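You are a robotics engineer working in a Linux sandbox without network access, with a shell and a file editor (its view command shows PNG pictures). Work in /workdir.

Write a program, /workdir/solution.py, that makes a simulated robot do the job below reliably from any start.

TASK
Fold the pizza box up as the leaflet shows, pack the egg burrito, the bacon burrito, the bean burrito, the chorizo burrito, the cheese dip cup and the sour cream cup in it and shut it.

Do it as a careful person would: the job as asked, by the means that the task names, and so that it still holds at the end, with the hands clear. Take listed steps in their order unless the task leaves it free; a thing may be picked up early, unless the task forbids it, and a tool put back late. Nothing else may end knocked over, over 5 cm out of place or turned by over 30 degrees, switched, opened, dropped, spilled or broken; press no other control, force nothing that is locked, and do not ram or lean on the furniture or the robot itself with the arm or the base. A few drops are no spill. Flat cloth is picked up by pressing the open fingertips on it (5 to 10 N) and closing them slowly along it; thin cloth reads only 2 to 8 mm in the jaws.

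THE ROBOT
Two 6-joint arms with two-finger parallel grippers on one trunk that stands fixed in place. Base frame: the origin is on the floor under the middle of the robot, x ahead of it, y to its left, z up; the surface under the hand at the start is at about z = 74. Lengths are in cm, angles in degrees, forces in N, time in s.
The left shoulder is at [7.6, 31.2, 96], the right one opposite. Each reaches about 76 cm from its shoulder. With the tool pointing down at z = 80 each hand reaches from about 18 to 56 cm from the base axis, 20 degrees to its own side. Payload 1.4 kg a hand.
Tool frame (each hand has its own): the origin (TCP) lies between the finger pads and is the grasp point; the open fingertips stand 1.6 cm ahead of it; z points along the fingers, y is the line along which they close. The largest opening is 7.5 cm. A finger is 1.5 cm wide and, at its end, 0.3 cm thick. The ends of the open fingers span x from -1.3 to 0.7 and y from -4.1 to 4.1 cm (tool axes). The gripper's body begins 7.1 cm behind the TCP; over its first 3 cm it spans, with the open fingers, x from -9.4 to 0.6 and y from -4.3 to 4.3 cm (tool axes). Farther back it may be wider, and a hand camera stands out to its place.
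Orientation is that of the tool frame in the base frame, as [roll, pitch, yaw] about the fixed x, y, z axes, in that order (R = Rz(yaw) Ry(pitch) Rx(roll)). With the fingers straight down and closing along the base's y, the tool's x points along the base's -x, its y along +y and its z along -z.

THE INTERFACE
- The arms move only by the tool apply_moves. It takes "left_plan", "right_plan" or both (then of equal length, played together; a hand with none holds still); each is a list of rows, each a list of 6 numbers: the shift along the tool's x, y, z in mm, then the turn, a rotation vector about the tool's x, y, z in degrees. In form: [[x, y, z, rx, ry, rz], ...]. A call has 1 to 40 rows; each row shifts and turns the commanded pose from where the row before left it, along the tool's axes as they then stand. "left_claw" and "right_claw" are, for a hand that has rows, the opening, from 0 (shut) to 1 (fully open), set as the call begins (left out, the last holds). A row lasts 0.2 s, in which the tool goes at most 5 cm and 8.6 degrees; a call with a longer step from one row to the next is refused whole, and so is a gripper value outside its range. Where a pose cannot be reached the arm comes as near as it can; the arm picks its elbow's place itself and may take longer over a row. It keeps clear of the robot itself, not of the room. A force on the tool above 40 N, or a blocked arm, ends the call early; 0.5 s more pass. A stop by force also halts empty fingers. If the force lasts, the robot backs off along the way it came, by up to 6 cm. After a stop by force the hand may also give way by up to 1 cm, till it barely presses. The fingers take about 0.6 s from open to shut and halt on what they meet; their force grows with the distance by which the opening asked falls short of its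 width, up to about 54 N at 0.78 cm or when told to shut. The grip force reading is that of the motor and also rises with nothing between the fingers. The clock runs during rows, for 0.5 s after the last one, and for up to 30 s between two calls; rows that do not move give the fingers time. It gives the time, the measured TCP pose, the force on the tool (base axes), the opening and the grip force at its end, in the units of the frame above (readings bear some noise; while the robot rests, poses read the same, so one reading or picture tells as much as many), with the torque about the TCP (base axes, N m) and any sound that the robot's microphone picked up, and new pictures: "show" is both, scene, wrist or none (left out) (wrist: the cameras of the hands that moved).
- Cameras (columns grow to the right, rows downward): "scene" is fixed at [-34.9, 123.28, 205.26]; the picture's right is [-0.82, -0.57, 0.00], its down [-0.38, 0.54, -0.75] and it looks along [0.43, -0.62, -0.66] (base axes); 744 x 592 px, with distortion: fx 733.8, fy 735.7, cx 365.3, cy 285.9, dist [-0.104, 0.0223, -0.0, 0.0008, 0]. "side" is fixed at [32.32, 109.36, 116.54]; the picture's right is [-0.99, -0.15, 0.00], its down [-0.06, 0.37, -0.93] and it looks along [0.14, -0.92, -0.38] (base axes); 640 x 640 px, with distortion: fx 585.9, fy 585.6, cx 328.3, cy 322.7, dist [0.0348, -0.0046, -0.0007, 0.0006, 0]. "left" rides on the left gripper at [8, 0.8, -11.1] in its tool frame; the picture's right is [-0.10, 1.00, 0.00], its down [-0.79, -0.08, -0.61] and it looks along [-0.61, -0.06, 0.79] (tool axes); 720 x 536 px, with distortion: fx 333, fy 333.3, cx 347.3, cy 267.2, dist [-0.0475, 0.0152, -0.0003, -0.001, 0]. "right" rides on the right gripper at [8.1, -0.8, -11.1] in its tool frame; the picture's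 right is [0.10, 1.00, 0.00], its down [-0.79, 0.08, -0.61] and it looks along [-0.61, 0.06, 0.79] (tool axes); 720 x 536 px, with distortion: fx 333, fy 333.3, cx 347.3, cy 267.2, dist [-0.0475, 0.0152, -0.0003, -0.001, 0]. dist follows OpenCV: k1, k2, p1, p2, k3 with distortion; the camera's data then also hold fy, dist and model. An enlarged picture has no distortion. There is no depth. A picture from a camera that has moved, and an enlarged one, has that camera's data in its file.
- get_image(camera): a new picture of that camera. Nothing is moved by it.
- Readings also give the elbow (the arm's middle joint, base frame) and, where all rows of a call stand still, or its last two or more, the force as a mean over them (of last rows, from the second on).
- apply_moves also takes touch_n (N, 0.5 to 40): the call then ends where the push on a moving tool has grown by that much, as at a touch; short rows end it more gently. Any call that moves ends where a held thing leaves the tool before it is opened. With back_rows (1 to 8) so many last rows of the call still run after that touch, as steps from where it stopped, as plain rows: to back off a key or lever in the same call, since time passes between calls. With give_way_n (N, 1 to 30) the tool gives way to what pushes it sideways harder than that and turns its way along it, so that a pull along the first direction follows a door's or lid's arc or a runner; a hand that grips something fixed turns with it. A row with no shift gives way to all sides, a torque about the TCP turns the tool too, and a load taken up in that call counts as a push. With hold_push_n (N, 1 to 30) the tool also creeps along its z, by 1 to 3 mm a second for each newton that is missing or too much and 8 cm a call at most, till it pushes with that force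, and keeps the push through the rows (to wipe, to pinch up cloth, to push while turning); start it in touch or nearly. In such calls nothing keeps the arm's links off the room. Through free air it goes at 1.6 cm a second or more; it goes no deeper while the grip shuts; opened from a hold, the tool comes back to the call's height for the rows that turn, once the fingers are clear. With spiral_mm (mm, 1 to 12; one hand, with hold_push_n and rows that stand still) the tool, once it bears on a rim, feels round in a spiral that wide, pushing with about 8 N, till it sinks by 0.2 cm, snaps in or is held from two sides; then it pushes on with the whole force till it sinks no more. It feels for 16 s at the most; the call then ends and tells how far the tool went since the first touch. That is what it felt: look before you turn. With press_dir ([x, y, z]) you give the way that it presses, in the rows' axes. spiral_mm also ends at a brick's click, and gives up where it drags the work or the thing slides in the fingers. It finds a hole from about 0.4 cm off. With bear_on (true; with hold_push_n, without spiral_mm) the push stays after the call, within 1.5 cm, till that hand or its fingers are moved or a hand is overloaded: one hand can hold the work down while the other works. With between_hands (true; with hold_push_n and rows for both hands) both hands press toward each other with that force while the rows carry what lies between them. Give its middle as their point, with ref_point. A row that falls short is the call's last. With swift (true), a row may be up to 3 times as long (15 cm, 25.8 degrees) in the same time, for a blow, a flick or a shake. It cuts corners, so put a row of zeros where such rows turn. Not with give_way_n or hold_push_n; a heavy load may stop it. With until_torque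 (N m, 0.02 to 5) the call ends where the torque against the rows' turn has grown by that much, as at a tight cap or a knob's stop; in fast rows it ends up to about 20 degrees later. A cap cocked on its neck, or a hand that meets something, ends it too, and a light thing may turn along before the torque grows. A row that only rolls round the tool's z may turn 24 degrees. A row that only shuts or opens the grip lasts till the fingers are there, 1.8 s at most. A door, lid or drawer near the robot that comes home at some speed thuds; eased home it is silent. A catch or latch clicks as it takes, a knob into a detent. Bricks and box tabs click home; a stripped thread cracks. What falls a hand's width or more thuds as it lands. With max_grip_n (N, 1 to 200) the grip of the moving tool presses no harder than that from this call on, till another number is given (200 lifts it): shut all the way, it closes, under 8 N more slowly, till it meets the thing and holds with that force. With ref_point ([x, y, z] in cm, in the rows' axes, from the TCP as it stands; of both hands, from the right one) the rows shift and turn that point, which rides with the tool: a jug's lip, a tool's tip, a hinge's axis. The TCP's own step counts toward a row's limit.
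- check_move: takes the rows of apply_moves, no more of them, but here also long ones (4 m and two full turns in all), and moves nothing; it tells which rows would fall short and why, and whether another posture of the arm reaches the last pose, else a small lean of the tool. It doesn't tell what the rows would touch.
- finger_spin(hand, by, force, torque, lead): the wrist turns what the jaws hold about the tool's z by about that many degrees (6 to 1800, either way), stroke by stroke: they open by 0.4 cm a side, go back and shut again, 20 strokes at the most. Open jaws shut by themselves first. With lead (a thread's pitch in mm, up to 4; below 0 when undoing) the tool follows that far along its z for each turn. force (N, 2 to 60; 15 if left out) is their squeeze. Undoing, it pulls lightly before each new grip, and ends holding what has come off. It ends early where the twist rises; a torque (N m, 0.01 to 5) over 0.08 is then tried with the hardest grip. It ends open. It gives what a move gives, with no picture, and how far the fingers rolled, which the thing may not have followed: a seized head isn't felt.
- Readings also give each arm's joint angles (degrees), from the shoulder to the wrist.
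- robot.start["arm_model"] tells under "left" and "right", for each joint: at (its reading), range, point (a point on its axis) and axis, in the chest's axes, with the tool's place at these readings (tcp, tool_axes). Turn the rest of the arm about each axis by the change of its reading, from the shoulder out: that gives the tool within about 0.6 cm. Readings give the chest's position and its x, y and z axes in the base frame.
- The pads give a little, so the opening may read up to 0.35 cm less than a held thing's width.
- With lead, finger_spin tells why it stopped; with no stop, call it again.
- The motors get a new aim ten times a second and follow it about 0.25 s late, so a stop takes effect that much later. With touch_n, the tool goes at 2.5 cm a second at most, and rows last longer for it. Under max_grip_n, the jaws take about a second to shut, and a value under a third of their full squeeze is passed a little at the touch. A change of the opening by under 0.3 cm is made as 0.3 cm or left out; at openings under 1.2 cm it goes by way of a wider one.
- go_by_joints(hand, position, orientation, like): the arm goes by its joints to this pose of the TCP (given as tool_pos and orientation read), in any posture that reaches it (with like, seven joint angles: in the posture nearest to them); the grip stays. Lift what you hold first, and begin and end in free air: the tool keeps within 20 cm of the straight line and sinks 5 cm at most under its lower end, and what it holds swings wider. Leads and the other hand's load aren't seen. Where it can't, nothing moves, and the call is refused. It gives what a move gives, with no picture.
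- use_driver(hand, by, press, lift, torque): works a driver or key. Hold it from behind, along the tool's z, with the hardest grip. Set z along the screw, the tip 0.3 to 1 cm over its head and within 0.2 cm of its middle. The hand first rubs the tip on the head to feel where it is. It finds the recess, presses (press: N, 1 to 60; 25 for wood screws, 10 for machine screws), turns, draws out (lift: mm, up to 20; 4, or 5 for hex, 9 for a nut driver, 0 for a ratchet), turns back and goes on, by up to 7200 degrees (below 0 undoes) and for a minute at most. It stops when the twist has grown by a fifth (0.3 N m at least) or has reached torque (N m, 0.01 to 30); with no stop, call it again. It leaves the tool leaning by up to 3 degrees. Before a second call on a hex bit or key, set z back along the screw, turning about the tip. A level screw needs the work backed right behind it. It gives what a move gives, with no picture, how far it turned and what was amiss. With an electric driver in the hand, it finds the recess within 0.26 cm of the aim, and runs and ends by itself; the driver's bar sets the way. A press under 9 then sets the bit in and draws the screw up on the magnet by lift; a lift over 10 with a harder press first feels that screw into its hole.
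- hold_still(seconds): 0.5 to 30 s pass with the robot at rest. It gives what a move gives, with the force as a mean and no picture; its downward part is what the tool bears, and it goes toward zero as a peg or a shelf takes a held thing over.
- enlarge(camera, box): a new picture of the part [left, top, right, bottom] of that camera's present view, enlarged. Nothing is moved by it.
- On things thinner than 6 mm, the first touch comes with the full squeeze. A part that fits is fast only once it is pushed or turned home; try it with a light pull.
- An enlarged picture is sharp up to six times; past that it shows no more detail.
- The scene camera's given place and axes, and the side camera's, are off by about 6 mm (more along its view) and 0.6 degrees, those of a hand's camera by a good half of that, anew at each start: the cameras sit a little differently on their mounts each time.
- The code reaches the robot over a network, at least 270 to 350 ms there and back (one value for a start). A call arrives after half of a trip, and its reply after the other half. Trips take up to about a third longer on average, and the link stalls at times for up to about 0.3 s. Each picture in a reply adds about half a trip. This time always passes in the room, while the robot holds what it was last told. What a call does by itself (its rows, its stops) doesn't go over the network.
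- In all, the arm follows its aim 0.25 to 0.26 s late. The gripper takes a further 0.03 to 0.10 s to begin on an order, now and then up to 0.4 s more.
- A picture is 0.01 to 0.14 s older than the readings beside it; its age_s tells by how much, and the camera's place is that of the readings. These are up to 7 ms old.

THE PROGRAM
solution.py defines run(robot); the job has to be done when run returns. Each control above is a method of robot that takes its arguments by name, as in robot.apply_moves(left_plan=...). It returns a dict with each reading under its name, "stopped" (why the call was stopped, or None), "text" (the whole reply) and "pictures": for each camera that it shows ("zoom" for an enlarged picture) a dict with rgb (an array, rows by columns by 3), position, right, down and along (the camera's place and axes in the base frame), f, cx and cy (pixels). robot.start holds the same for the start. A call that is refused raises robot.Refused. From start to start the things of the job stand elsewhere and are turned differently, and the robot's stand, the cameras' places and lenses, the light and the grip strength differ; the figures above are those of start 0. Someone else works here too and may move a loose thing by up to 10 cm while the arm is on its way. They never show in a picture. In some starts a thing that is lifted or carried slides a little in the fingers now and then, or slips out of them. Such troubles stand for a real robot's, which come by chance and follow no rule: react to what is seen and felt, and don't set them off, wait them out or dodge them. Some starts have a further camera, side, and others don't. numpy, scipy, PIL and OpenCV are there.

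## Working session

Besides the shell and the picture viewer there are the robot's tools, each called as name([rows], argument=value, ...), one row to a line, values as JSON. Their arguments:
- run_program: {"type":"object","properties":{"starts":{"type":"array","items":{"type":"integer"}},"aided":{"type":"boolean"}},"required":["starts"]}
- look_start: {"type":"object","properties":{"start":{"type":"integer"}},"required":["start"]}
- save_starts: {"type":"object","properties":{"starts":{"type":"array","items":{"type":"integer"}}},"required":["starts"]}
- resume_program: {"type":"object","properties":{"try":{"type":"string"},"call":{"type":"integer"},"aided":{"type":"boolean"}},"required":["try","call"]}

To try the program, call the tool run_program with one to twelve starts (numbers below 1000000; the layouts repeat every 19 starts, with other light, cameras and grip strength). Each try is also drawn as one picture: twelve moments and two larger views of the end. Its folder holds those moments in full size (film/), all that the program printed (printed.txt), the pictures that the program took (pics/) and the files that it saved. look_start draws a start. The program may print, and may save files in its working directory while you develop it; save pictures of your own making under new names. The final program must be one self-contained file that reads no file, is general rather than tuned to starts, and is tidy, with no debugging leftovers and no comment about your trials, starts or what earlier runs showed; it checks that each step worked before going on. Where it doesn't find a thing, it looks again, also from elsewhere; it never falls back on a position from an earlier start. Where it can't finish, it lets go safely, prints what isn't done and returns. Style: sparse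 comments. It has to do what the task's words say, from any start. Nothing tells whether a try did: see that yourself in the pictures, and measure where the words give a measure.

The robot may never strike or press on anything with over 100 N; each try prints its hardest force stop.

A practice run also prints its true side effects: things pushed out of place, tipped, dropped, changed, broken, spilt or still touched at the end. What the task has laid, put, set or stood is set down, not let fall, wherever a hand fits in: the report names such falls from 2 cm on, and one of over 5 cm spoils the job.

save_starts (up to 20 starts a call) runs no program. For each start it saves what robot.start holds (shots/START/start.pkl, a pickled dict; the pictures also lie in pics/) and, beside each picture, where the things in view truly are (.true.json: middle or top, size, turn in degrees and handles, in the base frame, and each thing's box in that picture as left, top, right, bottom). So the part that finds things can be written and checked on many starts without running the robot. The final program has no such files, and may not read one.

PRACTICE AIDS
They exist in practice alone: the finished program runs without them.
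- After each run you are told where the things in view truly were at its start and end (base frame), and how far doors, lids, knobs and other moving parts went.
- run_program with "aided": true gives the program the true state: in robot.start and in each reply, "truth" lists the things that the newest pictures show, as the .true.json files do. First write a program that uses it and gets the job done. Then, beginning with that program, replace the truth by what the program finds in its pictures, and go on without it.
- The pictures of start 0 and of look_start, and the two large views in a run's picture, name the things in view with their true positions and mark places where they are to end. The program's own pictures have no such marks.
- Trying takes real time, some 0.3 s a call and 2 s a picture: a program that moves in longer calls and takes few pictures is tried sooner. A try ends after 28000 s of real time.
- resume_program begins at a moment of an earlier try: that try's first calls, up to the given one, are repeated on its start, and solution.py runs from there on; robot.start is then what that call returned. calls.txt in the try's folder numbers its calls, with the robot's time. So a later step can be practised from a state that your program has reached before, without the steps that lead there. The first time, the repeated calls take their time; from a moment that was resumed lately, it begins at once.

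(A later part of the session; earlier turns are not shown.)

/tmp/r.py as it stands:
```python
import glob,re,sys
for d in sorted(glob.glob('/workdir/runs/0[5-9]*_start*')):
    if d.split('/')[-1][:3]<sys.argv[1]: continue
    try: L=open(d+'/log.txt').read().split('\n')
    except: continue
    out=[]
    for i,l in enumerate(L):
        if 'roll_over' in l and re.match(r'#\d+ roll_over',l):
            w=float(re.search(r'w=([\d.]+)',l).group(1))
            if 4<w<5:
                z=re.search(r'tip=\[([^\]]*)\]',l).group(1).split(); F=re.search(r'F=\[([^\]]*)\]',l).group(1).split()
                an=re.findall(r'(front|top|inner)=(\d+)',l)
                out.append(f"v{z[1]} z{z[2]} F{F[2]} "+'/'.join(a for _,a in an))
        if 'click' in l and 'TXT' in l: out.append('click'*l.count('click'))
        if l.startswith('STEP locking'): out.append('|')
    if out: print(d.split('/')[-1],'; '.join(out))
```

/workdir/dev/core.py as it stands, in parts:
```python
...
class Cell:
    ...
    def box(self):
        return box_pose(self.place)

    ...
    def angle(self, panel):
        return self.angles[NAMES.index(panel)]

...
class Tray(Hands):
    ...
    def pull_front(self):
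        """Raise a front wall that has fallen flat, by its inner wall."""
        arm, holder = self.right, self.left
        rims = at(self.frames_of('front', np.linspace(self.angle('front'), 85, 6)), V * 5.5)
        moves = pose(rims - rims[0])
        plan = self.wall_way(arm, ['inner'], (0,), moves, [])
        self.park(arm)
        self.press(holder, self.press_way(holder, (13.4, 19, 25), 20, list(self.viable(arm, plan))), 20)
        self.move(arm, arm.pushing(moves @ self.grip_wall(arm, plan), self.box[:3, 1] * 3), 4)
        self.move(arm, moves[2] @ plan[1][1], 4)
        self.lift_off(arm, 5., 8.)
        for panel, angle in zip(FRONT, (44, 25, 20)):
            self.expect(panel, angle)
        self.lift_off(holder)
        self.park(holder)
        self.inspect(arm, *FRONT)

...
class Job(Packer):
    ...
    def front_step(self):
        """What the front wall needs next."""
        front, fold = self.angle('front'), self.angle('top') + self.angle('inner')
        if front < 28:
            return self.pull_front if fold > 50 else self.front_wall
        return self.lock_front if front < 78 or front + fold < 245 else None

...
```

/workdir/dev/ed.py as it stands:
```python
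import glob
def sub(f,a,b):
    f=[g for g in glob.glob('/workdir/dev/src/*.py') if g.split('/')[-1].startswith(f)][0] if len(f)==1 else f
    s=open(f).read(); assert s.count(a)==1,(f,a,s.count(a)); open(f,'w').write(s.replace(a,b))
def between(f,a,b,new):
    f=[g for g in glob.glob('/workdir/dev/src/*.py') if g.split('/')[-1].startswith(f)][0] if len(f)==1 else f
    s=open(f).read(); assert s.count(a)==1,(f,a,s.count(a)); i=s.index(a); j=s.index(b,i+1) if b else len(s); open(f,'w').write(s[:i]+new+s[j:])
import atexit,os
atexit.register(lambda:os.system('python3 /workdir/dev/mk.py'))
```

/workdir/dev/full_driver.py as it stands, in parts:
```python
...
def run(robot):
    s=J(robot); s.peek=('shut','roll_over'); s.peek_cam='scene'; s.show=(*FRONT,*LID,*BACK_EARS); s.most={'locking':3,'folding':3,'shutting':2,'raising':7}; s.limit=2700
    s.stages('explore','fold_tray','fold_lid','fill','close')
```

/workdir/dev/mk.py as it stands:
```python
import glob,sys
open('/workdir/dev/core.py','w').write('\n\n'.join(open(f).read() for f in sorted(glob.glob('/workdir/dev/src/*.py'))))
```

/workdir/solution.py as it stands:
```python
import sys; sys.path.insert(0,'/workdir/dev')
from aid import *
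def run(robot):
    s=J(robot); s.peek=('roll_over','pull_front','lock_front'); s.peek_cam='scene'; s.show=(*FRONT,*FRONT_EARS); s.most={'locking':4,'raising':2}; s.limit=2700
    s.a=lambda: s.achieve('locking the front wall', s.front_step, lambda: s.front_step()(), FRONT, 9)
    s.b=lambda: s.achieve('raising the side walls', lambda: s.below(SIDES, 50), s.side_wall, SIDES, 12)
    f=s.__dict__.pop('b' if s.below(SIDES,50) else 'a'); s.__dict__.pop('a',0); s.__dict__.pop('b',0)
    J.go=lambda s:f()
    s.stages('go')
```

```bash
cd /workdir; ls runs | tail -20; cat dev/lg; cut -c1-200 runs/082*/log.txt | grep -v 'travel' | head -120
```

```text
079_start10
079_start14
079_start16
079_start17
079_start2
079_start7
080_start1
080_start10
080_start12
080_start13
080_start15
080_start16
080_start18
080_start3
080_start4
080_start5
080_start6
080_start8
081_start13
082_start15
#!/usr/bin/env python3
# usage: lg run_startN [lo:hi] [regex to keep] [regex to drop]
import sys,re,glob
a=sys.argv[1:]+['']*3
lo,hi=map(int,(a[1] or '0:99999').split(':'))
for d in sorted(glob.glob('/workdir/runs/'+a[0]),key=lambda d:(d.split('_')[0],int(re.findall(r'\d+',d)[-1]))):
    print('==',d.split('/')[-1]); n=0
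    for l in open(d+'/log.txt'):
        m=re.match(r'#(\d+)',l) or re.match(r'(?:STEP|STAGE).*#(\d+)',l)
        if m: n=int(m.group(1))
        if lo<=n<=hi and re.search(a[2] or '.',l) and not re.search(a[3] or r'^#\d+ travel(?!.*STOP)',l):
            l=re.sub(r'\[ +','[',l.rstrip()); l=re.sub(r' +',' ',l); l=re.sub(r':\d+','',l); print(l[:260])
resumed from /workdir/runs/080_start15/state.pkl 375
STAGE go #0 t=938
STEP locking the front wall #0 t=938 cpu=2
   choose front_way r 1.5 z=[-0.41, 0.23, -0.88] x=[-0.91, -0.13, 0.39]
   choose front_way r 1.5 z=[-0.41, 0.23, -0.88] x=[-0.91, -0.13, 0.39]
   choose press_way l 1.8 z=[0.0, 0.0, -1.0] x=[0.5, 0.87, 0.0]
#3 press:1135<lock_front:1552 l tip=[-0.2 13.6  0.1] F=[  0.7  -1.  -18.5] w=0.00 g=38
   choose front_way r 1.5 z=[-0.41, 0.23, -0.88] x=[-0.91, -0.13, 0.39]
#5 AIM r [(154, 24)] [36.8  0.6  1.3] b=[ 0.  -0.  -0.2] fs=84 ns=87 ffe=78 fbe=2 nfe=78 nbe=-5 front=54 top=55 inner=43 | TRUE [37.6  0.1  0. ] t0 nfe=84 nbe=-8 front=54 top=32 inner=65
#7 roll_over:1534 [[37.6  0.1  0. ] t0 nfe=101 front=91 top=33 inner=73]<lock_front:1553 r tip=[-6.  -9.1  4.6] F=[ -2.5  -2.9 -11. ] w=6.63 g=2
#9 roll_over:1534 [[37.6  0.1  0. ] t0 nfe=92 front=90 top=33 inner=76]<lock_front:1553 r tip=[-6.  -9.   4.5] F=[ -2.8  -4.4 -11.7] w=5.68 g=3
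#11 roll_over:1534 [[37.6  0.1  0. ] t0 nfe=91 front=90 top=27 inner=84]<lock_front:1553 r tip=[-6.  -8.7  4.5] F=[ -2.7  -5.5 -11.7] w=4.69 g=11
#13 lock_front:1556 [[37.6  0.1  0. ] t0 nfe=96 front=91 top=18 inner=94]<<lambda>:5 r tip=[-6.1 -8.5  4.7] F=[-2.8 -2.8 -9.1] w=4.42 g=22
#15 lock_front:1557 [[37.6  0.1  0. ] t0 nfe=94 front=91 top=7 inner=110]<<lambda>:5 r tip=[-6.1 -8.9  4.7] F=[-2.6 -2.  -8.8] w=3.60 g=55
#17 lock_front:1559 [[37.6  0.1  0. ] t0 nfe=94 front=91 top=6 inner=112]<<lambda>:5 r tip=[-6.2 -8.9  4.5] F=[ -6.8  -0.5 -17.4] w=3.40 g=54
#19 lock_front:1559 [[37.6  0.1  0. ] t0 nfe=93 front=91 top=5 inner=116]<<lambda>:5 r tip=[-6.3 -9.1  4.3] F=[ -9.9   0.5 -22.8] w=3.09 g=54
#21 lock_front:1559 [[37.6  0.1  0. ] t0 nfe=92 front=91 top=5 inner=121]<<lambda>:5 r tip=[-6.5 -9.4  4. ] F=[-13.    1.4 -27.3] w=2.62 g=55
   TXT 22 ['stopped in row 4 (right hand): the held thing left the tool; the commanded pose is now the measured one']
PRINT locking the front wall: a stop made both hands give way
#23 lift_off:1141<let_go:1945 r tip=[-6.7 -9.8  3.5] F=[0.  0.  0.1] w=1.84 g=1
#24 set_grip:750<lift_off:1143 r tip=[-6.7 -9.8  3.5] F=[-0.  0. -0.] w=4.45 g=0
#25 lift_off:1148<let_go:1945 r tip=[-6.9 -9.8  8.6] F=[ 0.6 -0.6  3.3] w=4.45 g=0
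#26 lift_off:1141<let_go:1945 l tip=[ 0.5 13.6  0.5] F=[0.1 0.2 0.4] w=0.00 g=38
#27 lift_off:1148<let_go:1945 l tip=[ 0.4 13.7  6. ] F=[-0.6  0.3  3.3] w=0.00 g=38
#35 LOOK r [(268, 9), (282, 14)] [36.5  0.8  2.8] b=[-0.  -0.  -0.1] fs=87 ns=86 ffe=78 nfe=78 nbe=-6 front=54 top=58 inner=40 | TRUE [36.9  0.5  2. ] t0 ns=85 ffe=82 nfe=84 nbe=-8 front=54 top=27 inn
STEP locking the front wall #35 t=1028 cpu=9
   choose front_way r 1.5 z=[-0.42, 0.22, -0.88] x=[-0.91, -0.15, 0.39]
   choose front_way r 1.5 z=[-0.42, 0.22, -0.88] x=[-0.91, -0.15, 0.39]
   choose press_way l 1.8 z=[0.0, 0.0, -1.0] x=[0.0, 1.0, 0.0]
#38 press:1135<lock_front:1552 l tip=[ 3.6 13.2  0.1] F=[  1.1  -0.2 -19.4] w=0.00 g=38
   choose front_way r 1.5 z=[-0.42, 0.22, -0.88] x=[-0.91, -0.15, 0.39]
#40 AIM r [(132, 19)] [36.1  0.9  2.8] b=[ 0.  -0.  -0.2] fs=85 ns=87 ffe=78 nfe=78 nbe=-8 front=54 top=58 inner=40 | TRUE [36.9  0.5  2. ] t0 nfe=84 nbe=-8 front=54 top=27 inner=70
#42 roll_over:1534 [[36.9  0.5  2. ] t0 nfe=100 front=91 top=29 inner=77]<lock_front:1553 r tip=[-5.9 -9.3  4.6] F=[ -2.9  -2.4 -11.9] w=6.60 g=2
#44 roll_over:1534 [[36.9  0.5  2. ] t0 nfe=94 front=91 top=29 inner=80]<lock_front:1553 r tip=[-5.9 -9.1  4.5] F=[ -3.3  -3.9 -12.3] w=5.64 g=3
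#46 roll_over:1534 [[36.9  0.5  2. ] t0 ffe=116 nfe=90 front=89 top=29 inner=83]<lock_front:1553 r tip=[-5.8 -8.9  4.5] F=[ -2.8  -5.  -12.1] w=4.59 g=3
#48 lock_front:1556 [[36.9  0.5  2. ] t0 ffe=115 nfe=96 front=91 top=14 inner=100]<<lambda>:5 r tip=[-6.  -8.6  4.7] F=[-3.  -2.5 -9.1] w=4.18 g=22
#50 lock_front:1557 [[36.9  0.5  2. ] t0 ffe=109 nfe=93 front=91 top=5 inner=112]<<lambda>:5 r tip=[-6.  -9.   4.7] F=[-2.8 -1.7 -8.9] w=3.33 g=55
#52 lock_front:1559 [[36.9  0.5  2. ] t0 ffe=106 nfe=92 front=91 top=5 inner=116]<<lambda>:5 r tip=[-6.  -9.   4.5] F=[ -6.9  -0.2 -17.7] w=3.09 g=55
#54 lock_front:1559 [[36.9  0.5  2. ] t0 ffe=103 nfe=91 front=91 top=4 inner=120]<<lambda>:5 r tip=[-6.2 -9.3  4.4] F=[-10.7   0.9 -23.8] w=2.69 g=55
#56 lock_front:1559 [[36.8  0.5  1. ] t0 ffe=90 nfe=90 front=90 top=24 inner=123]<<lambda>:5 r tip=[-6.4 -9.6  4. ] F=[-13.2   1.7 -27.6] w=2.18 g=55
   TXT 57 ['stopped in row 2 (right hand): the force on the tool passed its limit at 40 N (the readings are from after the stop); the commanded pose is now the measured one']
PRINT locking the front wall: a stop made both hands give way
#58 lift_off:1141<let_go:1945 r tip=[-6.8 -9.6  3.8] F=[-0.  0. -0.] w=2.52 g=2
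#59 set_grip:750<lift_off:1143 r tip=[-6.8 -9.5  3.9] F=[-0.3 -0.  -0.6] w=4.52 g=0
#60 lift_off:1148<let_go:1945 r tip=[-6.9 -9.7  8.8] F=[ 1.4 -0.3  3.1] w=4.52 g=0
#61 lift_off:1141<let_go:1945 l tip=[ 4.1 13.4  0.5] F=[ 0.1 -0.   0.1] w=0.00 g=37
#62 lift_off:1148<let_go:1945 l tip=[ 4.1 13.5  6. ] F=[-0.6 -0.1  2.6] w=0.00 g=38
#70 LOOK r [(241, 24), (271, 6)] [36.   0.8  1.6] b=[-0. -0. -0.] fs=85 ns=86 ffe=78 fbe=3 nfe=78 nbe=-9 front=54 top=62 inner=33 | TRUE [36.5  0.6  0. ] t0 fs=82 ns=85 ffe=82 nfe=84 nbe=-8 front=54 t
STEP locking the front wall #70 t=1116 cpu=15
   choose front_way r 1.5 z=[-0.41, 0.22, -0.88] x=[-0.91, -0.13, 0.39]
   spot [38.  0.  0.]
   choose wall_way l 2.3 z=[0.0, 0.0, -1.0] x=[-0.03, 1.0, 0.0]
   choose wall_way r 2.4 z=[0.0, 0.0, -1.0] x=[0.03, -1.0, 0.0]
#72 AIM r [(117, 32)] [35.8  1.7  0.9] b=[ 0.  -0.1 -0.3] fs=84 ns=86 ffe=78 fbe=2 nfe=78 nbe=-10 front=54 top=62 inner=33 | TRUE [36.5  0.6  0. ] t0 fs=82 ns=85 nfe=84 nbe=-8 front=54 top=22 inner=72
#73 grip_wall:1167<shift_box:1219 r tip=[-10.7   5.    1.9] F=[ 0.2 -0.1 -0. ] w=4.01 g=0
#74 grip_wall:1168<shift_box:1219 r tip=[-10.7   5.1   1.7] F=[-0.  -0.2  0.7] w=0.24 g=29
#75 carry:1194<shift_box:1220 r tip=[-8.5  3.6  1.7] F=[-0.  -0.1 -0.1] w=0.24 g=29
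#76 lift_off:1141<shift_box:1221 r tip=[-10.8   5.1   1.7] F=[-0.  -0.1 -0.1] w=0.24 g=29
#77 set_grip:750<lift_off:1143 r tip=[-10.8   4.9   1.5] F=[-0.1 -0.1  0.3] w=4.05 g=0
#78 lift_off:1148<shift_box:1221 r tip=[-10.7   4.9   7.4] F=[-0.2  0.2  1.1] w=4.05 g=0
#82 LOOK r [(387, 21), (234, 27)] [37.6 -0.6  0.7] b=[ 0.  -0.  -0.1] fs=84 ns=88 ffe=78 fbe=3 nfe=78 nbe=-10 front=52 top=59 inner=34 | TRUE [37.9 -0.9  0. ] t0 fs=82 ns=85 ffe=81 nfe=84 front=53 top
   choose front_way r 1.5 z=[-0.41, 0.23, -0.88] x=[-0.91, -0.12, 0.39]
   choose press_way l 1.8 z=[0.0, 0.0, -1.0] x=[-1.0, 0.0, 0.0]
#85 press:1135<lock_front:1552 l tip=[-0.2 13.5  0.1] F=[  0.9  -0.4 -19. ] w=0.00 g=38
   choose front_way r 1.5 z=[-0.41, 0.23, -0.88] x=[-0.91, -0.12, 0.39]
#87 AIM r [(136, 27)] [37.1 -0.4  1. ] b=[ 0.  -0.  -0.1] fs=84 ns=87 ffe=78 fbe=2 nfe=78 nbe=-10 front=53 top=59 inner=34 | TRUE [37.9 -0.9  0. ] t0 nfe=84 nbe=-8 front=53 top=22 inner=72
#89 roll_over:1534 [[37.9 -0.9  0. ] t0 nfe=99 front=91 top=25 inner=80]<lock_front:1553 r tip=[-6.  -9.2  4.7] F=[ -3.2  -2.6 -11.9] w=6.63 g=2
#91 roll_over:1534 [[37.9 -0.9  0. ] t0 nfe=99 front=91 top=25 inner=83]<lock_front:1553 r tip=[-6.  -9.   4.6] F=[ -2.9  -4.3 -12.2] w=5.68 g=2
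#93 roll_over:1534 [[37.9 -0.9  0. ] t0 nfe=89 front=88 top=25 inner=90]<lock_front:1553 r tip=[-5.9 -9.   4.5] F=[ -3.2  -5.  -12.1] w=4.59 g=6
#95 lock_front:1556 [[37.9 -0.9  0. ] t0 nfe=90 front=90 top=9 inner=106]<<lambda>:5 r tip=[-6.  -8.7  4.6] F=[-2.8 -2.4 -8.9] w=4.25 g=23
#97 lock_front:1557 [[37.9 -0.9  0. ] t0 nfe=93 front=91 top=5 inner=116]<<lambda>:5 r tip=[-6.1 -9.   4.6] F=[-2.6 -1.6 -8.6] w=3.37 g=55
#99 lock_front:1559 [[37.8 -0.9  0. ] t0 nfe=92 front=91 top=5 inner=121]<<lambda>:5 r tip=[-6.  -9.2  4.4] F=[ -7.2   0.  -17.9] w=2.92 g=54
#101 lock_front:1559 [[37.6 -0.9 -1. ] t0 nfe=90 front=90 top=50 inner=123]<<lambda>:5 r tip=[ -6.8 -10.2   3.9] F=[-10.4   1.4 -22.5] w=1.02 g=23
#103 lock_front:1559 [[37.5 -0.9 -1. ] t0 nfe=90 front=90 top=60 inner=119]<<lambda>:5 r tip=[ -7.1 -10.3   3.1] F=[-11.5   1.3 -23.6] w=0.88 g=11
   TXT 104 ['heard: click, click']
#104 set_grip:750<lock_front:1560 r tip=[ -7.1 -10.7   2.9] F=[-11.3   1.7 -22.7] w=1.97 g=0
#105 lift_off:1141<lock_front:1563 r tip=[ -7.  -10.7   3.4] F=[-1.4  0.3 -2.6] w=2.01 g=0
#106 set_grip:750<lift_off:1143 r tip=[ -6.9 -10.7   3.4] F=[-1.7  0.3 -2.8] w=3.98 g=0
#107 lift_off:1148<lock_front:1563 r tip=[ -6.9 -10.8   8.8] F=[-0.7  0.2 -1. ] w=3.98 g=0
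#108 lift_off:1141<lock_front:1566 l tip=[ 0.2 13.1  0.5] F=[ 0.3 -0.  -2.2] w=0.00 g=38
#109 lift_off:1148<lock_front:1566 l tip=[ 0.1 13.1  6. ] F=[0.  0.4 0.4] w=0.00 g=38
#114 LOOK r [(353, 4), (304, 11)] [37.3 -0.4 -0.3] b=[ 0.  0. -0.] fs=92 ns=90 ffe=82 fbe=2 nfe=81 nbe=-8 front=87 top=88 inner=86 | TRUE [37.5 -0.9 -1. ] t0 ns=89 ffe=90 nfe=90 front=90 top=81 inner=
ALLDONE #114 t=1221 cpu=24
```

```bash
cd /workdir; python3 /tmp/r.py 075 | cut -c1-260
```

```text
076_start10 |; |; clickclick
076_start2 |; |; clickclick
076_start3 |; |; |
076_start4 |; |; clickclick
078_start0 |; v-9.2 z5.8 F-17.9 93/55/30; v-10. z3.3 F-8.4 88/42/93; clickclick
078_start11 |; v-9. z5.8 F-18.1 93/54/32; v-10.3 z3.7 F-10. 88/42/94; clickclick
078_start14 |; v-9.2 z5.5 F-16.8 92/57/37; v-10.1 z3.3 F-8. 88/45/96; clickclick
078_start17 |; v-9.5 z6.2 F-20.5 96/61/14; v-9.9 z5.4 F-17.5 91/45/58; v-10.2 z2.9 F-6.6 88/48/96; clickclick
078_start2 |; v-9.2 z5.4 F-16. 92/58/33; v-10.5 z2.7 F-5.8 88/57/91; clickclick
078_start3 |; v-8.9 z6.4 F-19.3 95/57/19; v-9.2 z5.3 F-16. 90/36/69; v-9.6 z2.9 F-5.3 88/51/91; clickclick
078_start7 |; v-9.3 z5.6 F-17. 92/54/41; v-10.3 z3.2 F-7.6 88/46/98; clickclick
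078_start9 |; v-9.1 z5.6 F-16.3 92/54/38; v-10. z3.2 F-7.1 88/44/96; clickclick
080_start1 |; v-9.1 z6.3 F-18.8 96/60/14; v-9.3 z5.3 F-14.9 91/41/62; v-9.7 z3. F-6.1 88/45/96; clickclick; |; v-11.2 z2. F-2.3 90/85/94
080_start10 |; v-9.2 z6.2 F-18.7 95/61/14; v-10. z4.3 F-11.6 88/40/89; clickclick
080_start12 |; v-9.4 z6.5 F-19. 98/56/14; v-9.3 z5.8 F-16.5 93/54/34; v-10.1 z3.5 F-7.8 88/40/94; clickclick
080_start13 |; v-9.2 z6.4 F-19.5 96/55/20; v-10.1 z4.5 F-12.5 88/34/91; v-13.6 z2.3 F-3.9 3/37/58; |; v-8.7 z5.4 F-15.1 92/23/76; v-13.5 z2.4 F-3.7 44/79; |; v-13.8 z2.3 F-3.7 44/79; |
080_start15 |; v-9.2 z6.2 F-18.7 95/58/19; v-9.9 z4.2 F-10.7 88/37/92; |; v-8.9 z4.5 F-12.1 90/26/85; v-13.2 z2. F-2.7 40/90; |; v-13. z2.3 F-3.7 43/101; |
080_start18 |; v-9. z5.9 F-18. 92/60/25; v-10.3 z3.6 F-9.3 88/49/91; clickclick
080_start3 |; v-9.2 z6.2 F-18.5 94/62/17; v-10.3 z4.3 F-11.3 88/42/91; clickclick
080_start4 |; v-9. z5.7 F-16.5 92/55/33; v-10.1 z3.6 F-8.5 88/44/93; clickclick
080_start5 |; v-9.1 z5.5 F-17.3 92/54/39; v-10.1 z3.2 F-8.1 88/44/97; clickclick
080_start6 |; v-9.1 z5.8 F-18.4 93/54/32; v-9.9 z3.4 F-8.1 88/41/96; clickclick
080_start8 |; v-9.1 z6.1 F-19.5 96/58/17; v-10. z4.1 F-11.2 88/37/91; clickclick
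081_start13 |; |; |; v-8.5 z5.8 F-16.7 93/26/66; v-19.3 z7.3 F1.5 50/30/27; v-9.4 z3.2 F-6.4 88/41/97; clickclick
082_start15 |; v-8.7 z4.5 F-11.7 90/27/84; |; v-8.9 z4.5 F-12.1 89/29/83; |; v-9. z4.5 F-12.1 88/25/90; clickclick
```

```bash
cd /workdir; dev/py - <<'EOF'
from ed import *
sub('7',"np.linspace(self.angle('front'), 85, 6)","np.linspace(self.angle('front'), 100, 7)")
sub('7',"self.box[:3, 1] * 3), 4)","self.box[:3, 1] * 4), 4)")
sub('z',"if front < 28:\n            return self.pull_front if fold > 50 else self.front_wall","if front < (24 if fold > 50 else 28):\n            return self.pull_front if fold > 50 else self.front_wall")
EOF
sed -i "s/'locking':3/'locking':6/" dev/full_driver.py; sed -i "s/s.limit=2700/s.limit=2600/" dev/full_driver.py; cp dev/full_driver.py solution.py; cat solution.py; grep -n "24 if fold" dev/core.py
```

```text
import sys; sys.path.insert(0,'/workdir/dev')
from aid import *
def run(robot):
    s=J(robot); s.peek=('shut','roll_over'); s.peek_cam='scene'; s.show=(*FRONT,*LID,*BACK_EARS); s.most={'locking':6,'folding':3,'shutting':2,'raising':7}; s.limit=2600
    s.stages('explore','fold_tray','fold_lid','fill','close')
1984:        if front < (24 if fold > 50 else 28):
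```

run_program(starts=[22,31,32,34,35,37,19,26,28,30,33,36], aided=true)

```text
start 22: the program ran to its end; ended at 2165 s after 800 calls; force stops 2, the hardest at 41 N; side effects: none; picture: runs/083_start22/film.png
truly, at the start (base frame, cm): pizza box middle [37.5, -8.5, 74.1], turned -2.0 degrees; egg burrito middle [23.7, -48.9, 75.8], turned 69.0 degrees; pizza box inside top [37.5, -8.3, 74.3], turned -2.0 degrees; bacon burrito middle [33.8, -44.9, 75.8], turned -94.0 degrees; bean burrito middle [40.6, -39.4, 75.8], turned -94.0 degrees; chorizo burrito middle [55.8, -41.3, 75.8], turned 90.0 degrees; cheese dip cup middle [50.5, 36.0, 75.7], turned -174.0 degrees; sour cream cup middle [40.5, 38.2, 75.7], turned 90.0 degrees; pizza box lid flap middle [38.7, 30.3, 74.1], turned to 0.0 degrees (shut 90.0, open 0.0); pizza box inner wall middle [36.9, -28.0, 74.2], turned to -0.0 degrees (shut 90.0, open 0.0); pizza box wall top middle [37.0, -25.0, 74.2], turned to -0.0 degrees (shut 90.0, open 0.0); pizza box front wall middle [37.1, -21.9, 74.2], turned to 0.0 degrees (shut 90.0, open 0.0); pizza box left front ear middle [24.2, -21.3, 74.1], turned to 0.0 degrees (shut 90.0, open 0.0); pizza box left lid wing middle [26.4, 18.6, 74.1], turned to 0.0 degrees (shut 90.0, open 0.0); pizza box right front ear middle [50.0, -22.1, 74.1], turned to 0.0 degrees (shut 90.0, open 0.0); pizza box lid middle [38.3, 17.9, 74.1], turned to 0.0 degrees (shut 90.0, open 0.0)
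truly, at the end (base frame, cm): pizza box middle [38.3, -11.3, 74.1], turned 1.0 degrees; egg burrito middle [35.3, -3.4, 76.1], turned -179.0 degrees; pizza box inside top [38.3, -11.1, 74.3], turned 1.0 degrees; bean burrito middle [35.1, -12.1, 76.1], turned 180.0 degrees; chorizo burrito middle [35.0, -17.4, 76.1], turned 1.0 degrees; cheese dip cup middle [44.2, -6.9, 76.0], turned -82.0 degrees; sour cream cup middle [45.3, -16.0, 76.0], turned 91.0 degrees; pizza box left front ear middle [31.3, -21.8, 76.9], turned to 89.6 degrees (shut 90.0, open 0.0); pizza box wall top middle [38.5, -21.6, 79.7], turned to 80.9 degrees (shut 90.0, open 0.0); pizza box front wall middle [38.5, -21.9, 76.9], turned to 89.6 degrees (shut 90.0, open 0.0); pizza box inner wall middle [38.5, -21.2, 77.1], turned to 98.4 degrees (shut 90.0, open 0.0); pizza box lid flap middle [38.5, -20.8, 76.7], turned to 85.6 degrees (shut 90.0, open 0.0); pizza box left side middle [28.2, -11.5, 76.9], turned to 89.6 degrees (shut 90.0, open 0.0); pizza box left lid wing middle [28.8, -11.1, 77.1], turned to 95.0 degrees (shut 90.0, open 0.0); pizza box right front ear middle [45.8, -21.5, 76.9], turned to 89.6 degrees (shut 90.0, open 0.0); pizza box lid middle [38.3, -10.6, 79.3], turned to 94.0 degrees (shut 90.0, open 0.0)
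truly, parts that move: pizza box lid flap turns from 90 (shut) to 0 (open) degrees: 0 at the start, 0 to 115.6 on the way, 85.6 at the end; pizza box inner wall turns from 90 (shut) to 0 (open) degrees: -0 at the start, -0.1 to 125.8 on the way, 98.4 at the end; pizza box wall top turns from 90 (shut) to 0 (open) degrees: -0 at the start, -3.5 to 81.4 on the way, 80.9 at the end; pizza box front wall turns from 90 (shut) to 0 (open) degrees: 0 at the start, 0 to 94.2 on the way, 89.6 at the end; pizza box left front ear turns from 90 (shut) to 0 (open) degrees: 0 at the start, -11.5 to 147.7 on the way, 89.6 at the end; pizza box left lid wing turns from 90 (shut) to 0 (open) degrees: 0 at the start, 0 to 172 on the way, 95 at the end; pizza box right front ear turns from 90 (shut) to 0 (open) degrees: 0 at the start, -9.5 to 145.1 on the way, 89.6 at the end; pizza box lid turns from 90 (shut) to 0 (open) degrees: 0 at the start, -2.1 to 94 on the way, 94 at the end
locking the front wall: a stop made both hands give way
locking the front wall: a stop made both hands give way

start 31: the program ran to its end; ended at 2045 s after 805 calls; force stops 0; side effects: none; picture: runs/083_start31/film.png
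truly, at the start (base frame, cm): pizza box middle [42.4, 4.9, 74.1], turned 25.0 degrees; egg burrito middle [23.3, -27.3, 75.8], turned 67.0 degrees; pizza box inside top [42.3, 5.0, 74.3], turned 25.0 degrees; bacon burrito middle [33.0, -33.0, 75.8], turned -87.0 degrees; bean burrito middle [45.8, -33.4, 75.8], turned -81.0 degrees; chorizo burrito middle [54.0, -26.2, 75.8], turned 93.0 degrees; cheese dip cup middle [59.8, 47.0, 75.7], turned -111.0 degrees; sour cream cup middle [42.2, 47.1, 75.7], turned 170.0 degrees; pizza box left front ear middle [36.3, -12.6, 74.1], turned to -0.0 degrees (shut 90.0, open 0.0); pizza box left side middle [30.7, -0.6, 74.1], turned to 0.0 degrees (shut 90.0, open 0.0); pizza box front wall middle [48.1, -7.3, 74.1], turned to -0.0 degrees (shut 90.0, open 0.0); pizza box lid flap middle [25.8, 39.9, 74.1], turned to 0.0 degrees (shut 90.0, open 0.0); pizza box wall top middle [49.4, -10.1, 74.1], turned to -0.0 degrees (shut 90.0, open 0.0); pizza box inner wall middle [50.7, -12.8, 74.1], turned to -0.0 degrees (shut 90.0, open 0.0); pizza box left back ear middle [25.0, 11.4, 74.1], turned to 0.0 degrees (shut 90.0, open 0.0); pizza box lid middle [31.1, 28.7, 74.1], turned to 0.0 degrees (shut 90.0, open 0.0)
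truly, at the end (base frame, cm): pizza box middle [38.2, -12.3, 74.1], turned -1.0 degrees; egg burrito middle [35.1, -4.2, 76.1], turned -1.0 degrees; pizza box inside top [38.2, -12.1, 74.3], turned -1.0 degrees; bacon burrito middle [35.1, -8.7, 76.1], turned -1.0 degrees; bean burrito middle [35.4, -13.1, 76.1], turned -2.0 degrees; chorizo burrito middle [34.8, -18.4, 76.1], turned 0.0 degrees; cheese dip cup middle [44.3, -8.1, 76.0], turned -107.0 degrees; sour cream cup middle [44.7, -17.1, 76.0], turned 171.0 degrees; pizza box wall top middle [38.1, -22.6, 79.7], turned to 87.6 degrees (shut 90.0, open 0.0); pizza box left front ear middle [30.8, -22.5, 76.9], turned to 89.6 degrees (shut 90.0, open 0.0); pizza box front wall middle [38.1, -22.9, 76.9], turned to 89.5 degrees (shut 90.0, open 0.0); pizza box inner wall middle [38.1, -22.2, 77.0], turned to 91.6 degrees (shut 90.0, open 0.0); pizza box lid flap middle [38.1, -21.8, 76.7], turned to 85.8 degrees (shut 90.0, open 0.0); pizza box lid middle [38.2, -11.6, 79.3], turned to 94.0 degrees (shut 90.0, open 0.0); pizza box right front ear middle [45.3, -22.7, 76.9], turned to 89.6 degrees (shut 90.0, open 0.0); pizza box left lid wing middle [28.8, -11.7, 77.1], turned to 96.5 degrees (shut 90.0, open 0.0)
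truly, parts that move: pizza box left front ear turns from 90 (shut) to 0 (open) degrees: -0 at the start, -25.7 to 148.2 on the way, 89.6 at the end; pizza box left side turns from 90 (shut) to 0 (open) degrees: 0 at the start, 0 to 145.9 on the way, 89.6 at the end; pizza box front wall turns from 90 (shut) to 0 (open) degrees: -0 at the start, -0 to 97.6 on the way, 89.5 at the end; pizza box lid flap turns from 90 (shut) to 0 (open) degrees: 0 at the start, 0 to 114.4 on the way, 85.8 at the end; pizza box wall top turns from 90 (shut) to 0 (open) degrees: -0 at the start, -0 to 88.7 on the way, 87.6 at the end; pizza box inner wall turns from 90 (shut) to 0 (open) degrees: -0 at the start, -0 to 120.8 on the way, 91.6 at the end; pizza box left back ear turns from 90 (shut) to 0 (open) degrees: 0 at the start, -25.7 to 169.8 on the way, 89 at the end; pizza box lid turns from 90 (shut) to 0 (open) degrees: 0 at the start, -3.5 to 94 on the way, 94 at the end
clearing the table: the bean burrito did not get to its place

start 32: the program ran to its end; ended at 2356 s after 915 calls; force stops 1, the hardest at 40 N; side effects: none; picture: runs/083_start32/film.png
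truly, at the start (base frame, cm): pizza box middle [35.6, -9.3, 74.1], turned 5.0 degrees; egg burrito middle [24.1, -35.9, 75.8], turned -180.0 degrees; pizza box inside top [35.6, -9.1, 74.3], turned 5.0 degrees; bacon burrito middle [35.0, -39.6, 75.8], turned -86.0 degrees; bean burrito middle [43.6, -43.4, 75.8], turned -90.0 degrees; chorizo burrito middle [61.9, -25.5, 75.8], turned 152.0 degrees; cheese dip cup middle [42.3, 43.4, 75.7], turned -52.0 degrees; sour cream cup middle [57.7, 44.1, 75.7], turned -145.0 degrees; pizza box front wall middle [36.8, -22.6, 74.1], turned to -0.0 degrees (shut 90.0, open 0.0); pizza box left back ear middle [21.5, 2.8, 74.1], turned to 0.0 degrees (shut 90.0, open 0.0); pizza box wall top middle [37.1, -25.7, 74.1], turned to -0.0 degrees (shut 90.0, open 0.0); pizza box back wall middle [34.3, 4.1, 74.1], turned to -0.0 degrees (shut 90.0, open 0.0); pizza box inner wall middle [37.4, -28.7, 74.1], turned to -0.0 degrees (shut 90.0, open 0.0); pizza box left front ear middle [24.0, -23.6, 74.1], turned to -0.0 degrees (shut 90.0, open 0.0); pizza box left lid wing middle [21.3, 16.2, 74.1], turned to 0.0 degrees (shut 90.0, open 0.0); pizza box lid middle [33.1, 17.0, 74.1], turned to 0.0 degrees (shut 90.0, open 0.0)
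truly, at the end (base frame, cm): pizza box middle [38.7, -11.8, 74.1], turned 0.0 degrees; egg burrito middle [35.4, -3.9, 76.1], turned 0.0 degrees; pizza box inside top [38.7, -11.6, 74.3], turned 0.0 degrees; bacon burrito middle [35.4, -8.4, 76.1], turned -179.0 degrees; bean burrito middle [35.2, -12.6, 76.1], turned -179.0 degrees; chorizo burrito middle [35.4, -18.0, 76.1], turned 0.0 degrees; cheese dip cup middle [44.6, -7.5, 76.0], turned 39.0 degrees; sour cream cup middle [45.0, -16.0, 76.0], turned -103.0 degrees; pizza box left lid wing middle [29.0, -11.5, 77.1], turned to 89.9 degrees (shut 90.0, open 0.0); pizza box left side middle [28.5, -11.9, 76.9], turned to 89.7 degrees (shut 90.0, open 0.0); pizza box left back ear middle [31.4, -1.5, 76.9], turned to 89.8 degrees (shut 90.0, open 0.0); pizza box lid middle [38.7, -11.1, 79.3], turned to 94.0 degrees (shut 90.0, open 0.0); pizza box back wall middle [38.6, -1.1, 76.9], turned to 87.8 degrees (shut 90.0, open 0.0); pizza box left front ear middle [31.5, -22.2, 76.9], turned to 89.6 degrees (shut 90.0, open 0.0); pizza box wall top middle [38.8, -22.2, 79.7], turned to 83.6 degrees (shut 90.0, open 0.0); pizza box lid flap middle [38.8, -21.3, 76.7], turned to 85.8 degrees (shut 90.0, open 0.0)
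truly, parts that move: pizza box front wall turns from 90 (shut) to 0 (open) degrees: -0 at the start, -0 to 97.5 on the way, 89.5 at the end; pizza box left back ear turns from 90 (shut) to 0 (open) degrees: 0 at the start, -9.9 to 169.5 on the way, 89.8 at the end; pizza box wall top turns from 90 (shut) to 0 (open) degrees: -0 at the start, -0 to 83.7 on the way, 83.6 at the end; pizza box back wall turns from 90 (shut) to 0 (open) degrees: -0 at the start, -1.3 to 90.5 on the way, 87.8 at the end; pizza box inner wall turns from 90 (shut) to 0 (open) degrees: -0 at the start, -0 to 126.4 on the way, 95.6 at the end; pizza box left front ear turns from 90 (shut) to 0 (open) degrees: -0 at the start, -9.6 to 148.4 on the way, 89.6 at the end; pizza box left lid wing turns from 90 (shut) to 0 (open) degrees: 0 at the start, 0 to 158.6 on the way, 89.9 at the end; pizza box lid turns from 90 (shut) to 0 (open) degrees: 0 at the start, -2.4 to 94 on the way, 94 at the end
clearing the table: the chorizo burrito did not get to its place
locking the front wall: the right hand has no room
locking the front wall: a stop made both hands give way
packing the bean burrito: the bean burrito did not get to its place
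packing the sour cream cup: the left hand has no room

start 34: the program ran to its end; ended at 2038 s after 779 calls; force stops 0; side effects: none; picture: runs/083_start34/film.png
truly, at the start (base frame, cm): pizza box middle [40.7, -10.2, 74.1], turned 32.0 degrees; egg burrito middle [63.3, -36.0, 75.8], turned 109.0 degrees; pizza box inside top [40.6, -10.1, 74.3], turned 32.0 degrees; bacon burrito middle [37.7, -46.9, 75.8], turned 18.0 degrees; bean burrito middle [34.7, -36.6, 75.8], turned 15.0 degrees; chorizo burrito middle [54.7, -33.1, 75.8], turned -93.0 degrees; cheese dip cup middle [68.3, 30.1, 75.7], turned -131.0 degrees; sour cream cup middle [54.9, 25.0, 75.7], turned 20.0 degrees; pizza box lid flap middle [20.4, 22.8, 74.1], turned to 0.0 degrees (shut 90.0, open 0.0); pizza box right lid wing middle [36.9, 18.7, 74.1], turned to 0.0 degrees (shut 90.0, open 0.0); pizza box lid middle [26.9, 12.2, 74.1], turned to 0.0 degrees (shut 90.0, open 0.0); pizza box left front ear middle [36.7, -28.3, 74.1], turned to -0.0 degrees (shut 90.0, open 0.0); pizza box right back ear middle [44.8, 7.8, 74.1], turned to 0.0 degrees (shut 90.0, open 0.0); pizza box left lid wing middle [16.6, 6.3, 74.1], turned to 0.0 degrees (shut 90.0, open 0.0); pizza box back wall middle [33.7, 1.2, 74.1], turned to -0.0 degrees (shut 90.0, open 0.0); pizza box left side middle [29.7, -17.0, 74.1], turned to 0.0 degrees (shut 90.0, open 0.0)
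truly, at the end (base frame, cm): pizza box middle [39.2, -12.2, 74.1], turned 0.0 degrees; egg burrito middle [36.0, -4.3, 76.1], turned 0.0 degrees; pizza box inside top [39.2, -12.0, 74.3], turned 0.0 degrees; bacon burrito middle [36.2, -8.8, 76.1], turned -1.0 degrees; bean burrito middle [36.4, -13.1, 76.1], turned -1.0 degrees; chorizo burrito middle [36.3, -18.3, 76.1], turned 0.0 degrees; cheese dip cup middle [45.0, -7.8, 76.0], turned -175.0 degrees; sour cream cup middle [46.5, -17.5, 76.0], turned 15.0 degrees; pizza box left front ear middle [31.9, -22.5, 76.9], turned to 89.6 degrees (shut 90.0, open 0.0); pizza box wall top middle [39.2, -22.6, 79.7], turned to 89.0 degrees (shut 90.0, open 0.0); pizza box front wall middle [39.2, -22.9, 76.9], turned to 89.5 degrees (shut 90.0, open 0.0); pizza box inner wall middle [39.2, -22.2, 77.0], turned to 90.3 degrees (shut 90.0, open 0.0); pizza box lid flap middle [39.2, -21.7, 76.7], turned to 85.9 degrees (shut 90.0, open 0.0); pizza box left side middle [29.1, -12.1, 76.9], turned to 89.6 degrees (shut 90.0, open 0.0); pizza box left lid wing middle [29.5, -11.7, 77.1], turned to 88.5 degrees (shut 90.0, open 0.0); pizza box right front ear middle [46.4, -22.6, 76.9], turned to 89.6 degrees (shut 90.0, open 0.0)
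truly, parts that move: pizza box lid flap turns from 90 (shut) to 0 (open) degrees: 0 at the start, 0 to 115.2 on the way, 85.9 at the end; pizza box right lid wing turns from 90 (shut) to 0 (open) degrees: 0 at the start, 0 to 172 on the way, 90.2 at the end; pizza box lid turns from 90 (shut) to 0 (open) degrees: 0 at the start, -2.1 to 94 on the way, 94 at the end; pizza box left front ear turns from 90 (shut) to 0 (open) degrees: -0 at the start, -18.3 to 148.1 on the way, 89.6 at the end; pizza box right back ear turns from 90 (shut) to 0 (open) degrees: 0 at the start, -13.6 to 168.2 on the way, 90.2 at the end; pizza box left lid wing turns from 90 (shut) to 0 (open) degrees: 0 at the start, 0 to 156.6 on the way, 88.5 at the end; pizza box back wall turns from 90 (shut) to 0 (open) degrees: -0 at the start, -1.5 to 90.5 on the way, 87.9 at the end; pizza box left side turns from 90 (shut) to 0 (open) degrees: 0 at the start, 0 to 143.1 on the way, 89.6 at the end
packing the bacon burrito: the bacon burrito did not get to its place
packing the cheese dip cup: the cheese dip cup has moved
packing the cheese dip cup: the cheese dip cup has moved

start 35: the program ran to its end; ended at 796 s after 312 calls; force stops 0; side effects: none; picture: runs/083_start35/film.png
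truly, at the start (base frame, cm): pizza box middle [43.3, -14.0, 74.1], turned 2.0 degrees; egg burrito middle [39.1, -42.8, 75.8], turned 165.0 degrees; pizza box inside top [43.3, -13.8, 74.3], turned 2.0 degrees; bacon burrito middle [49.7, -47.9, 75.8], turned -85.0 degrees; bean burrito middle [60.5, -43.1, 75.8], turned -81.0 degrees; chorizo burrito middle [69.9, -31.1, 75.8], turned 82.0 degrees; cheese dip cup middle [47.0, 40.8, 75.7], turned 103.0 degrees; sour cream cup middle [66.8, 33.4, 75.7], turned 175.0 degrees; pizza box lid flap middle [41.7, 24.7, 74.1], turned to 0.0 degrees (shut 90.0, open 0.0); pizza box left lid wing middle [30.3, 12.2, 74.1], turned to 0.0 degrees (shut 90.0, open 0.0); pizza box inner wall middle [44.0, -33.5, 74.1], turned to -0.0 degrees (shut 90.0, open 0.0); pizza box left front ear middle [30.9, -27.8, 74.1], turned to -0.0 degrees (shut 90.0, open 0.0); pizza box lid middle [42.2, 12.3, 74.1], turned to 0.0 degrees (shut 90.0, open 0.0); pizza box wall top middle [43.9, -30.5, 74.1], turned to -0.0 degrees (shut 90.0, open 0.0); pizza box front wall middle [43.8, -27.4, 74.1], turned to -0.0 degrees (shut 90.0, open 0.0); pizza box right lid wing middle [54.1, 13.1, 74.1], turned to 0.0 degrees (shut 90.0, open 0.0)
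truly, at the end (base frame, cm): pizza box middle [48.2, 1.3, 74.1], turned 8.0 degrees; egg burrito middle [39.1, -42.8, 75.8], turned 165.0 degrees; pizza box inside top [48.2, 1.4, 74.3], turned 8.0 degrees; bacon burrito middle [49.7, -47.9, 75.8], turned -85.0 degrees; bean burrito middle [60.5, -43.1, 75.8], turned -81.0 degrees; chorizo burrito middle [69.9, -31.1, 75.8], turned 82.0 degrees; cheese dip cup middle [44.5, 51.7, 75.7], turned 102.0 degrees; sour cream cup middle [66.8, 33.4, 75.7], turned 175.0 degrees; pizza box left back ear middle [33.5, 12.5, 74.2], turned to 1.2 degrees (shut 90.0, open 0.0); pizza box left side middle [35.4, -0.6, 74.2], turned to 0.0 degrees (shut 90.0, open 0.0); pizza box left lid wing middle [32.5, 25.9, 74.2], turned to 0.0 degrees (shut 90.0, open 0.0); pizza box back wall middle [46.2, 14.5, 74.2], turned to 0.0 degrees (shut 90.0, open 0.0); pizza box lid middle [44.4, 27.3, 74.2], turned to -0.0 degrees (shut 90.0, open 0.0); pizza box left front ear middle [37.4, -13.7, 74.2], turned to 0.5 degrees (shut 90.0, open 0.0); pizza box right back ear middle [57.2, 16.0, 76.8], turned to 0.1 degrees (shut 90.0, open 0.0); pizza box right side middle [59.1, 2.9, 76.8], turned to 71.1 degrees (shut 90.0, open 0.0)
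truly, parts that move: pizza box lid flap turns from 90 (shut) to 0 (open) degrees: 0 at the start, 0 to 0 on the way, 0 at the end; pizza box left lid wing turns from 90 (shut) to 0 (open) degrees: 0 at the start, 0 to 0.1 on the way, 0 at the end; pizza box inner wall turns from 90 (shut) to 0 (open) degrees: -0 at the start, -0 to -0 on the way, -0 at the end; pizza box left front ear turns from 90 (shut) to 0 (open) degrees: -0 at the start, -0 to 0.5 on the way, 0.5 at the end; pizza box lid turns from 90 (shut) to 0 (open) degrees: 0 at the start, -0.1 to 0 on the way, -0 at the end; pizza box wall top turns from 90 (shut) to 0 (open) degrees: -0 at the start, -0 to -0 on the way, -0 at the end; pizza box front wall turns from 90 (shut) to 0 (open) degrees: -0 at the start, -0 to 0.2 on the way, 0.2 at the end; pizza box right lid wing turns from 90 (shut) to 0 (open) degrees: 0 at the start, 0 to 0.1 on the way, 0.1 at the end
gave up raising the side walls

start 37: the program ran to its end; ended at 1761 s after 614 calls; force stops 0; side effects: order box front is still touched; order box inner is still touched; picture: runs/083_start37/film.png
truly, at the start (base frame, cm): pizza box middle [31.9, -7.8, 74.1], turned 10.0 degrees; egg burrito middle [22.6, -50.2, 75.8], turned 55.0 degrees; pizza box inside top [31.9, -7.6, 74.3], turned 10.0 degrees; bacon burrito middle [32.7, -41.4, 75.8], turned -103.0 degrees; bean burrito middle [62.7, -42.7, 75.8], turned 34.0 degrees; chorizo burrito middle [44.4, -44.8, 75.8], turned -100.0 degrees; cheese dip cup middle [47.6, 42.2, 75.7], turned -168.0 degrees; sour cream cup middle [46.8, 23.6, 75.7], turned -122.0 degrees; pizza box inner wall middle [35.2, -27.1, 74.1], turned to -0.0 degrees (shut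 90.0, open 0.0); pizza box lid flap middle [25.4, 30.4, 74.1], turned to 0.0 degrees (shut 90.0, open 0.0); pizza box wall top middle [34.7, -24.1, 74.1], turned to -0.0 degrees (shut 90.0, open 0.0); pizza box front wall middle [34.2, -21.0, 74.1], turned to -0.0 degrees (shut 90.0, open 0.0); pizza box left front ear middle [21.4, -23.0, 74.1], turned to -0.0 degrees (shut 90.0, open 0.0); pizza box right lid wing middle [39.2, 20.5, 74.1], turned to 0.0 degrees (shut 90.0, open 0.0); pizza box right front ear middle [46.9, -18.7, 74.1], turned to -0.0 degrees (shut 90.0, open 0.0); pizza box lid middle [27.5, 18.2, 74.1], turned to 0.0 degrees (shut 90.0, open 0.0)
truly, at the end (base frame, cm): pizza box middle [39.2, -10.1, 74.1], turned 2.0 degrees; egg burrito middle [22.6, -50.2, 75.8], turned 55.0 degrees; pizza box inside top [39.2, -9.9, 74.3], turned 2.0 degrees; bacon burrito middle [32.7, -41.4, 75.8], turned -103.0 degrees; bean burrito middle [62.7, -42.7, 75.8], turned 34.0 degrees; chorizo burrito middle [44.4, -44.8, 75.8], turned -100.0 degrees; cheese dip cup middle [43.3, 52.4, 75.7], turned -168.0 degrees; sour cream cup middle [32.8, 52.0, 75.7], turned -122.0 degrees; pizza box inner wall middle [39.6, -20.1, 77.1], turned to 107.1 degrees (shut 90.0, open 0.0); pizza box front wall middle [39.6, -20.7, 76.9], turned to 90.3 degrees (shut 90.0, open 0.0); pizza box wall top middle [39.6, -20.3, 79.8], turned to 73.1 degrees (shut 90.0, open 0.0); pizza box right front ear middle [46.9, -20.1, 77.0], turned to 89.9 degrees (shut 90.0, open 0.0); pizza box left front ear middle [32.3, -20.6, 76.9], turned to 89.9 degrees (shut 90.0, open 0.0); pizza box right side middle [49.4, -9.7, 76.9], turned to 88.5 degrees (shut 90.0, open 0.0); pizza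 box left side middle [29.0, -10.4, 76.9], turned to 89.0 degrees (shut 90.0, open 0.0); pizza box left back ear middle [31.6, -0.1, 76.9], turned to 91.0 degrees (shut 90.0, open 0.0)
truly, parts that move: pizza box inner wall turns from 90 (shut) to 0 (open) degrees: -0 at the start, -0 to 120.5 on the way, 107.1 at the end; pizza box lid flap turns from 90 (shut) to 0 (open) degrees: 0 at the start, 0 to 114.2 on the way, 57.4 at the end; pizza box wall top turns from 90 (shut) to 0 (open) degrees: -0 at the start, -0.1 to 83.8 on the way, 73.1 at the end; pizza box front wall turns from 90 (shut) to 0 (open) degrees: -0 at the start, -0 to 93.8 on the way, 90.3 at the end; pizza box left front ear turns from 90 (shut) to 0 (open) degrees: -0 at the start, -16.9 to 147.7 on the way, 89.9 at the end; pizza box right lid wing turns from 90 (shut) to 0 (open) degrees: 0 at the start, 0 to 167.9 on the way, 92.6 at the end; pizza box right front ear turns from 90 (shut) to 0 (open) degrees: -0 at the start, -12.5 to 147.4 on the way, 89.9 at the end; pizza box lid turns from 90 (shut) to 0 (open) degrees: 0 at the start, -1.9 to 84.3 on the way, 5.5 at the end
gave up raising the back wall

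start 19: the program ran to its end; ended at 2229 s after 892 calls; force stops 0; side effects: none; picture: runs/083_start19/film.png
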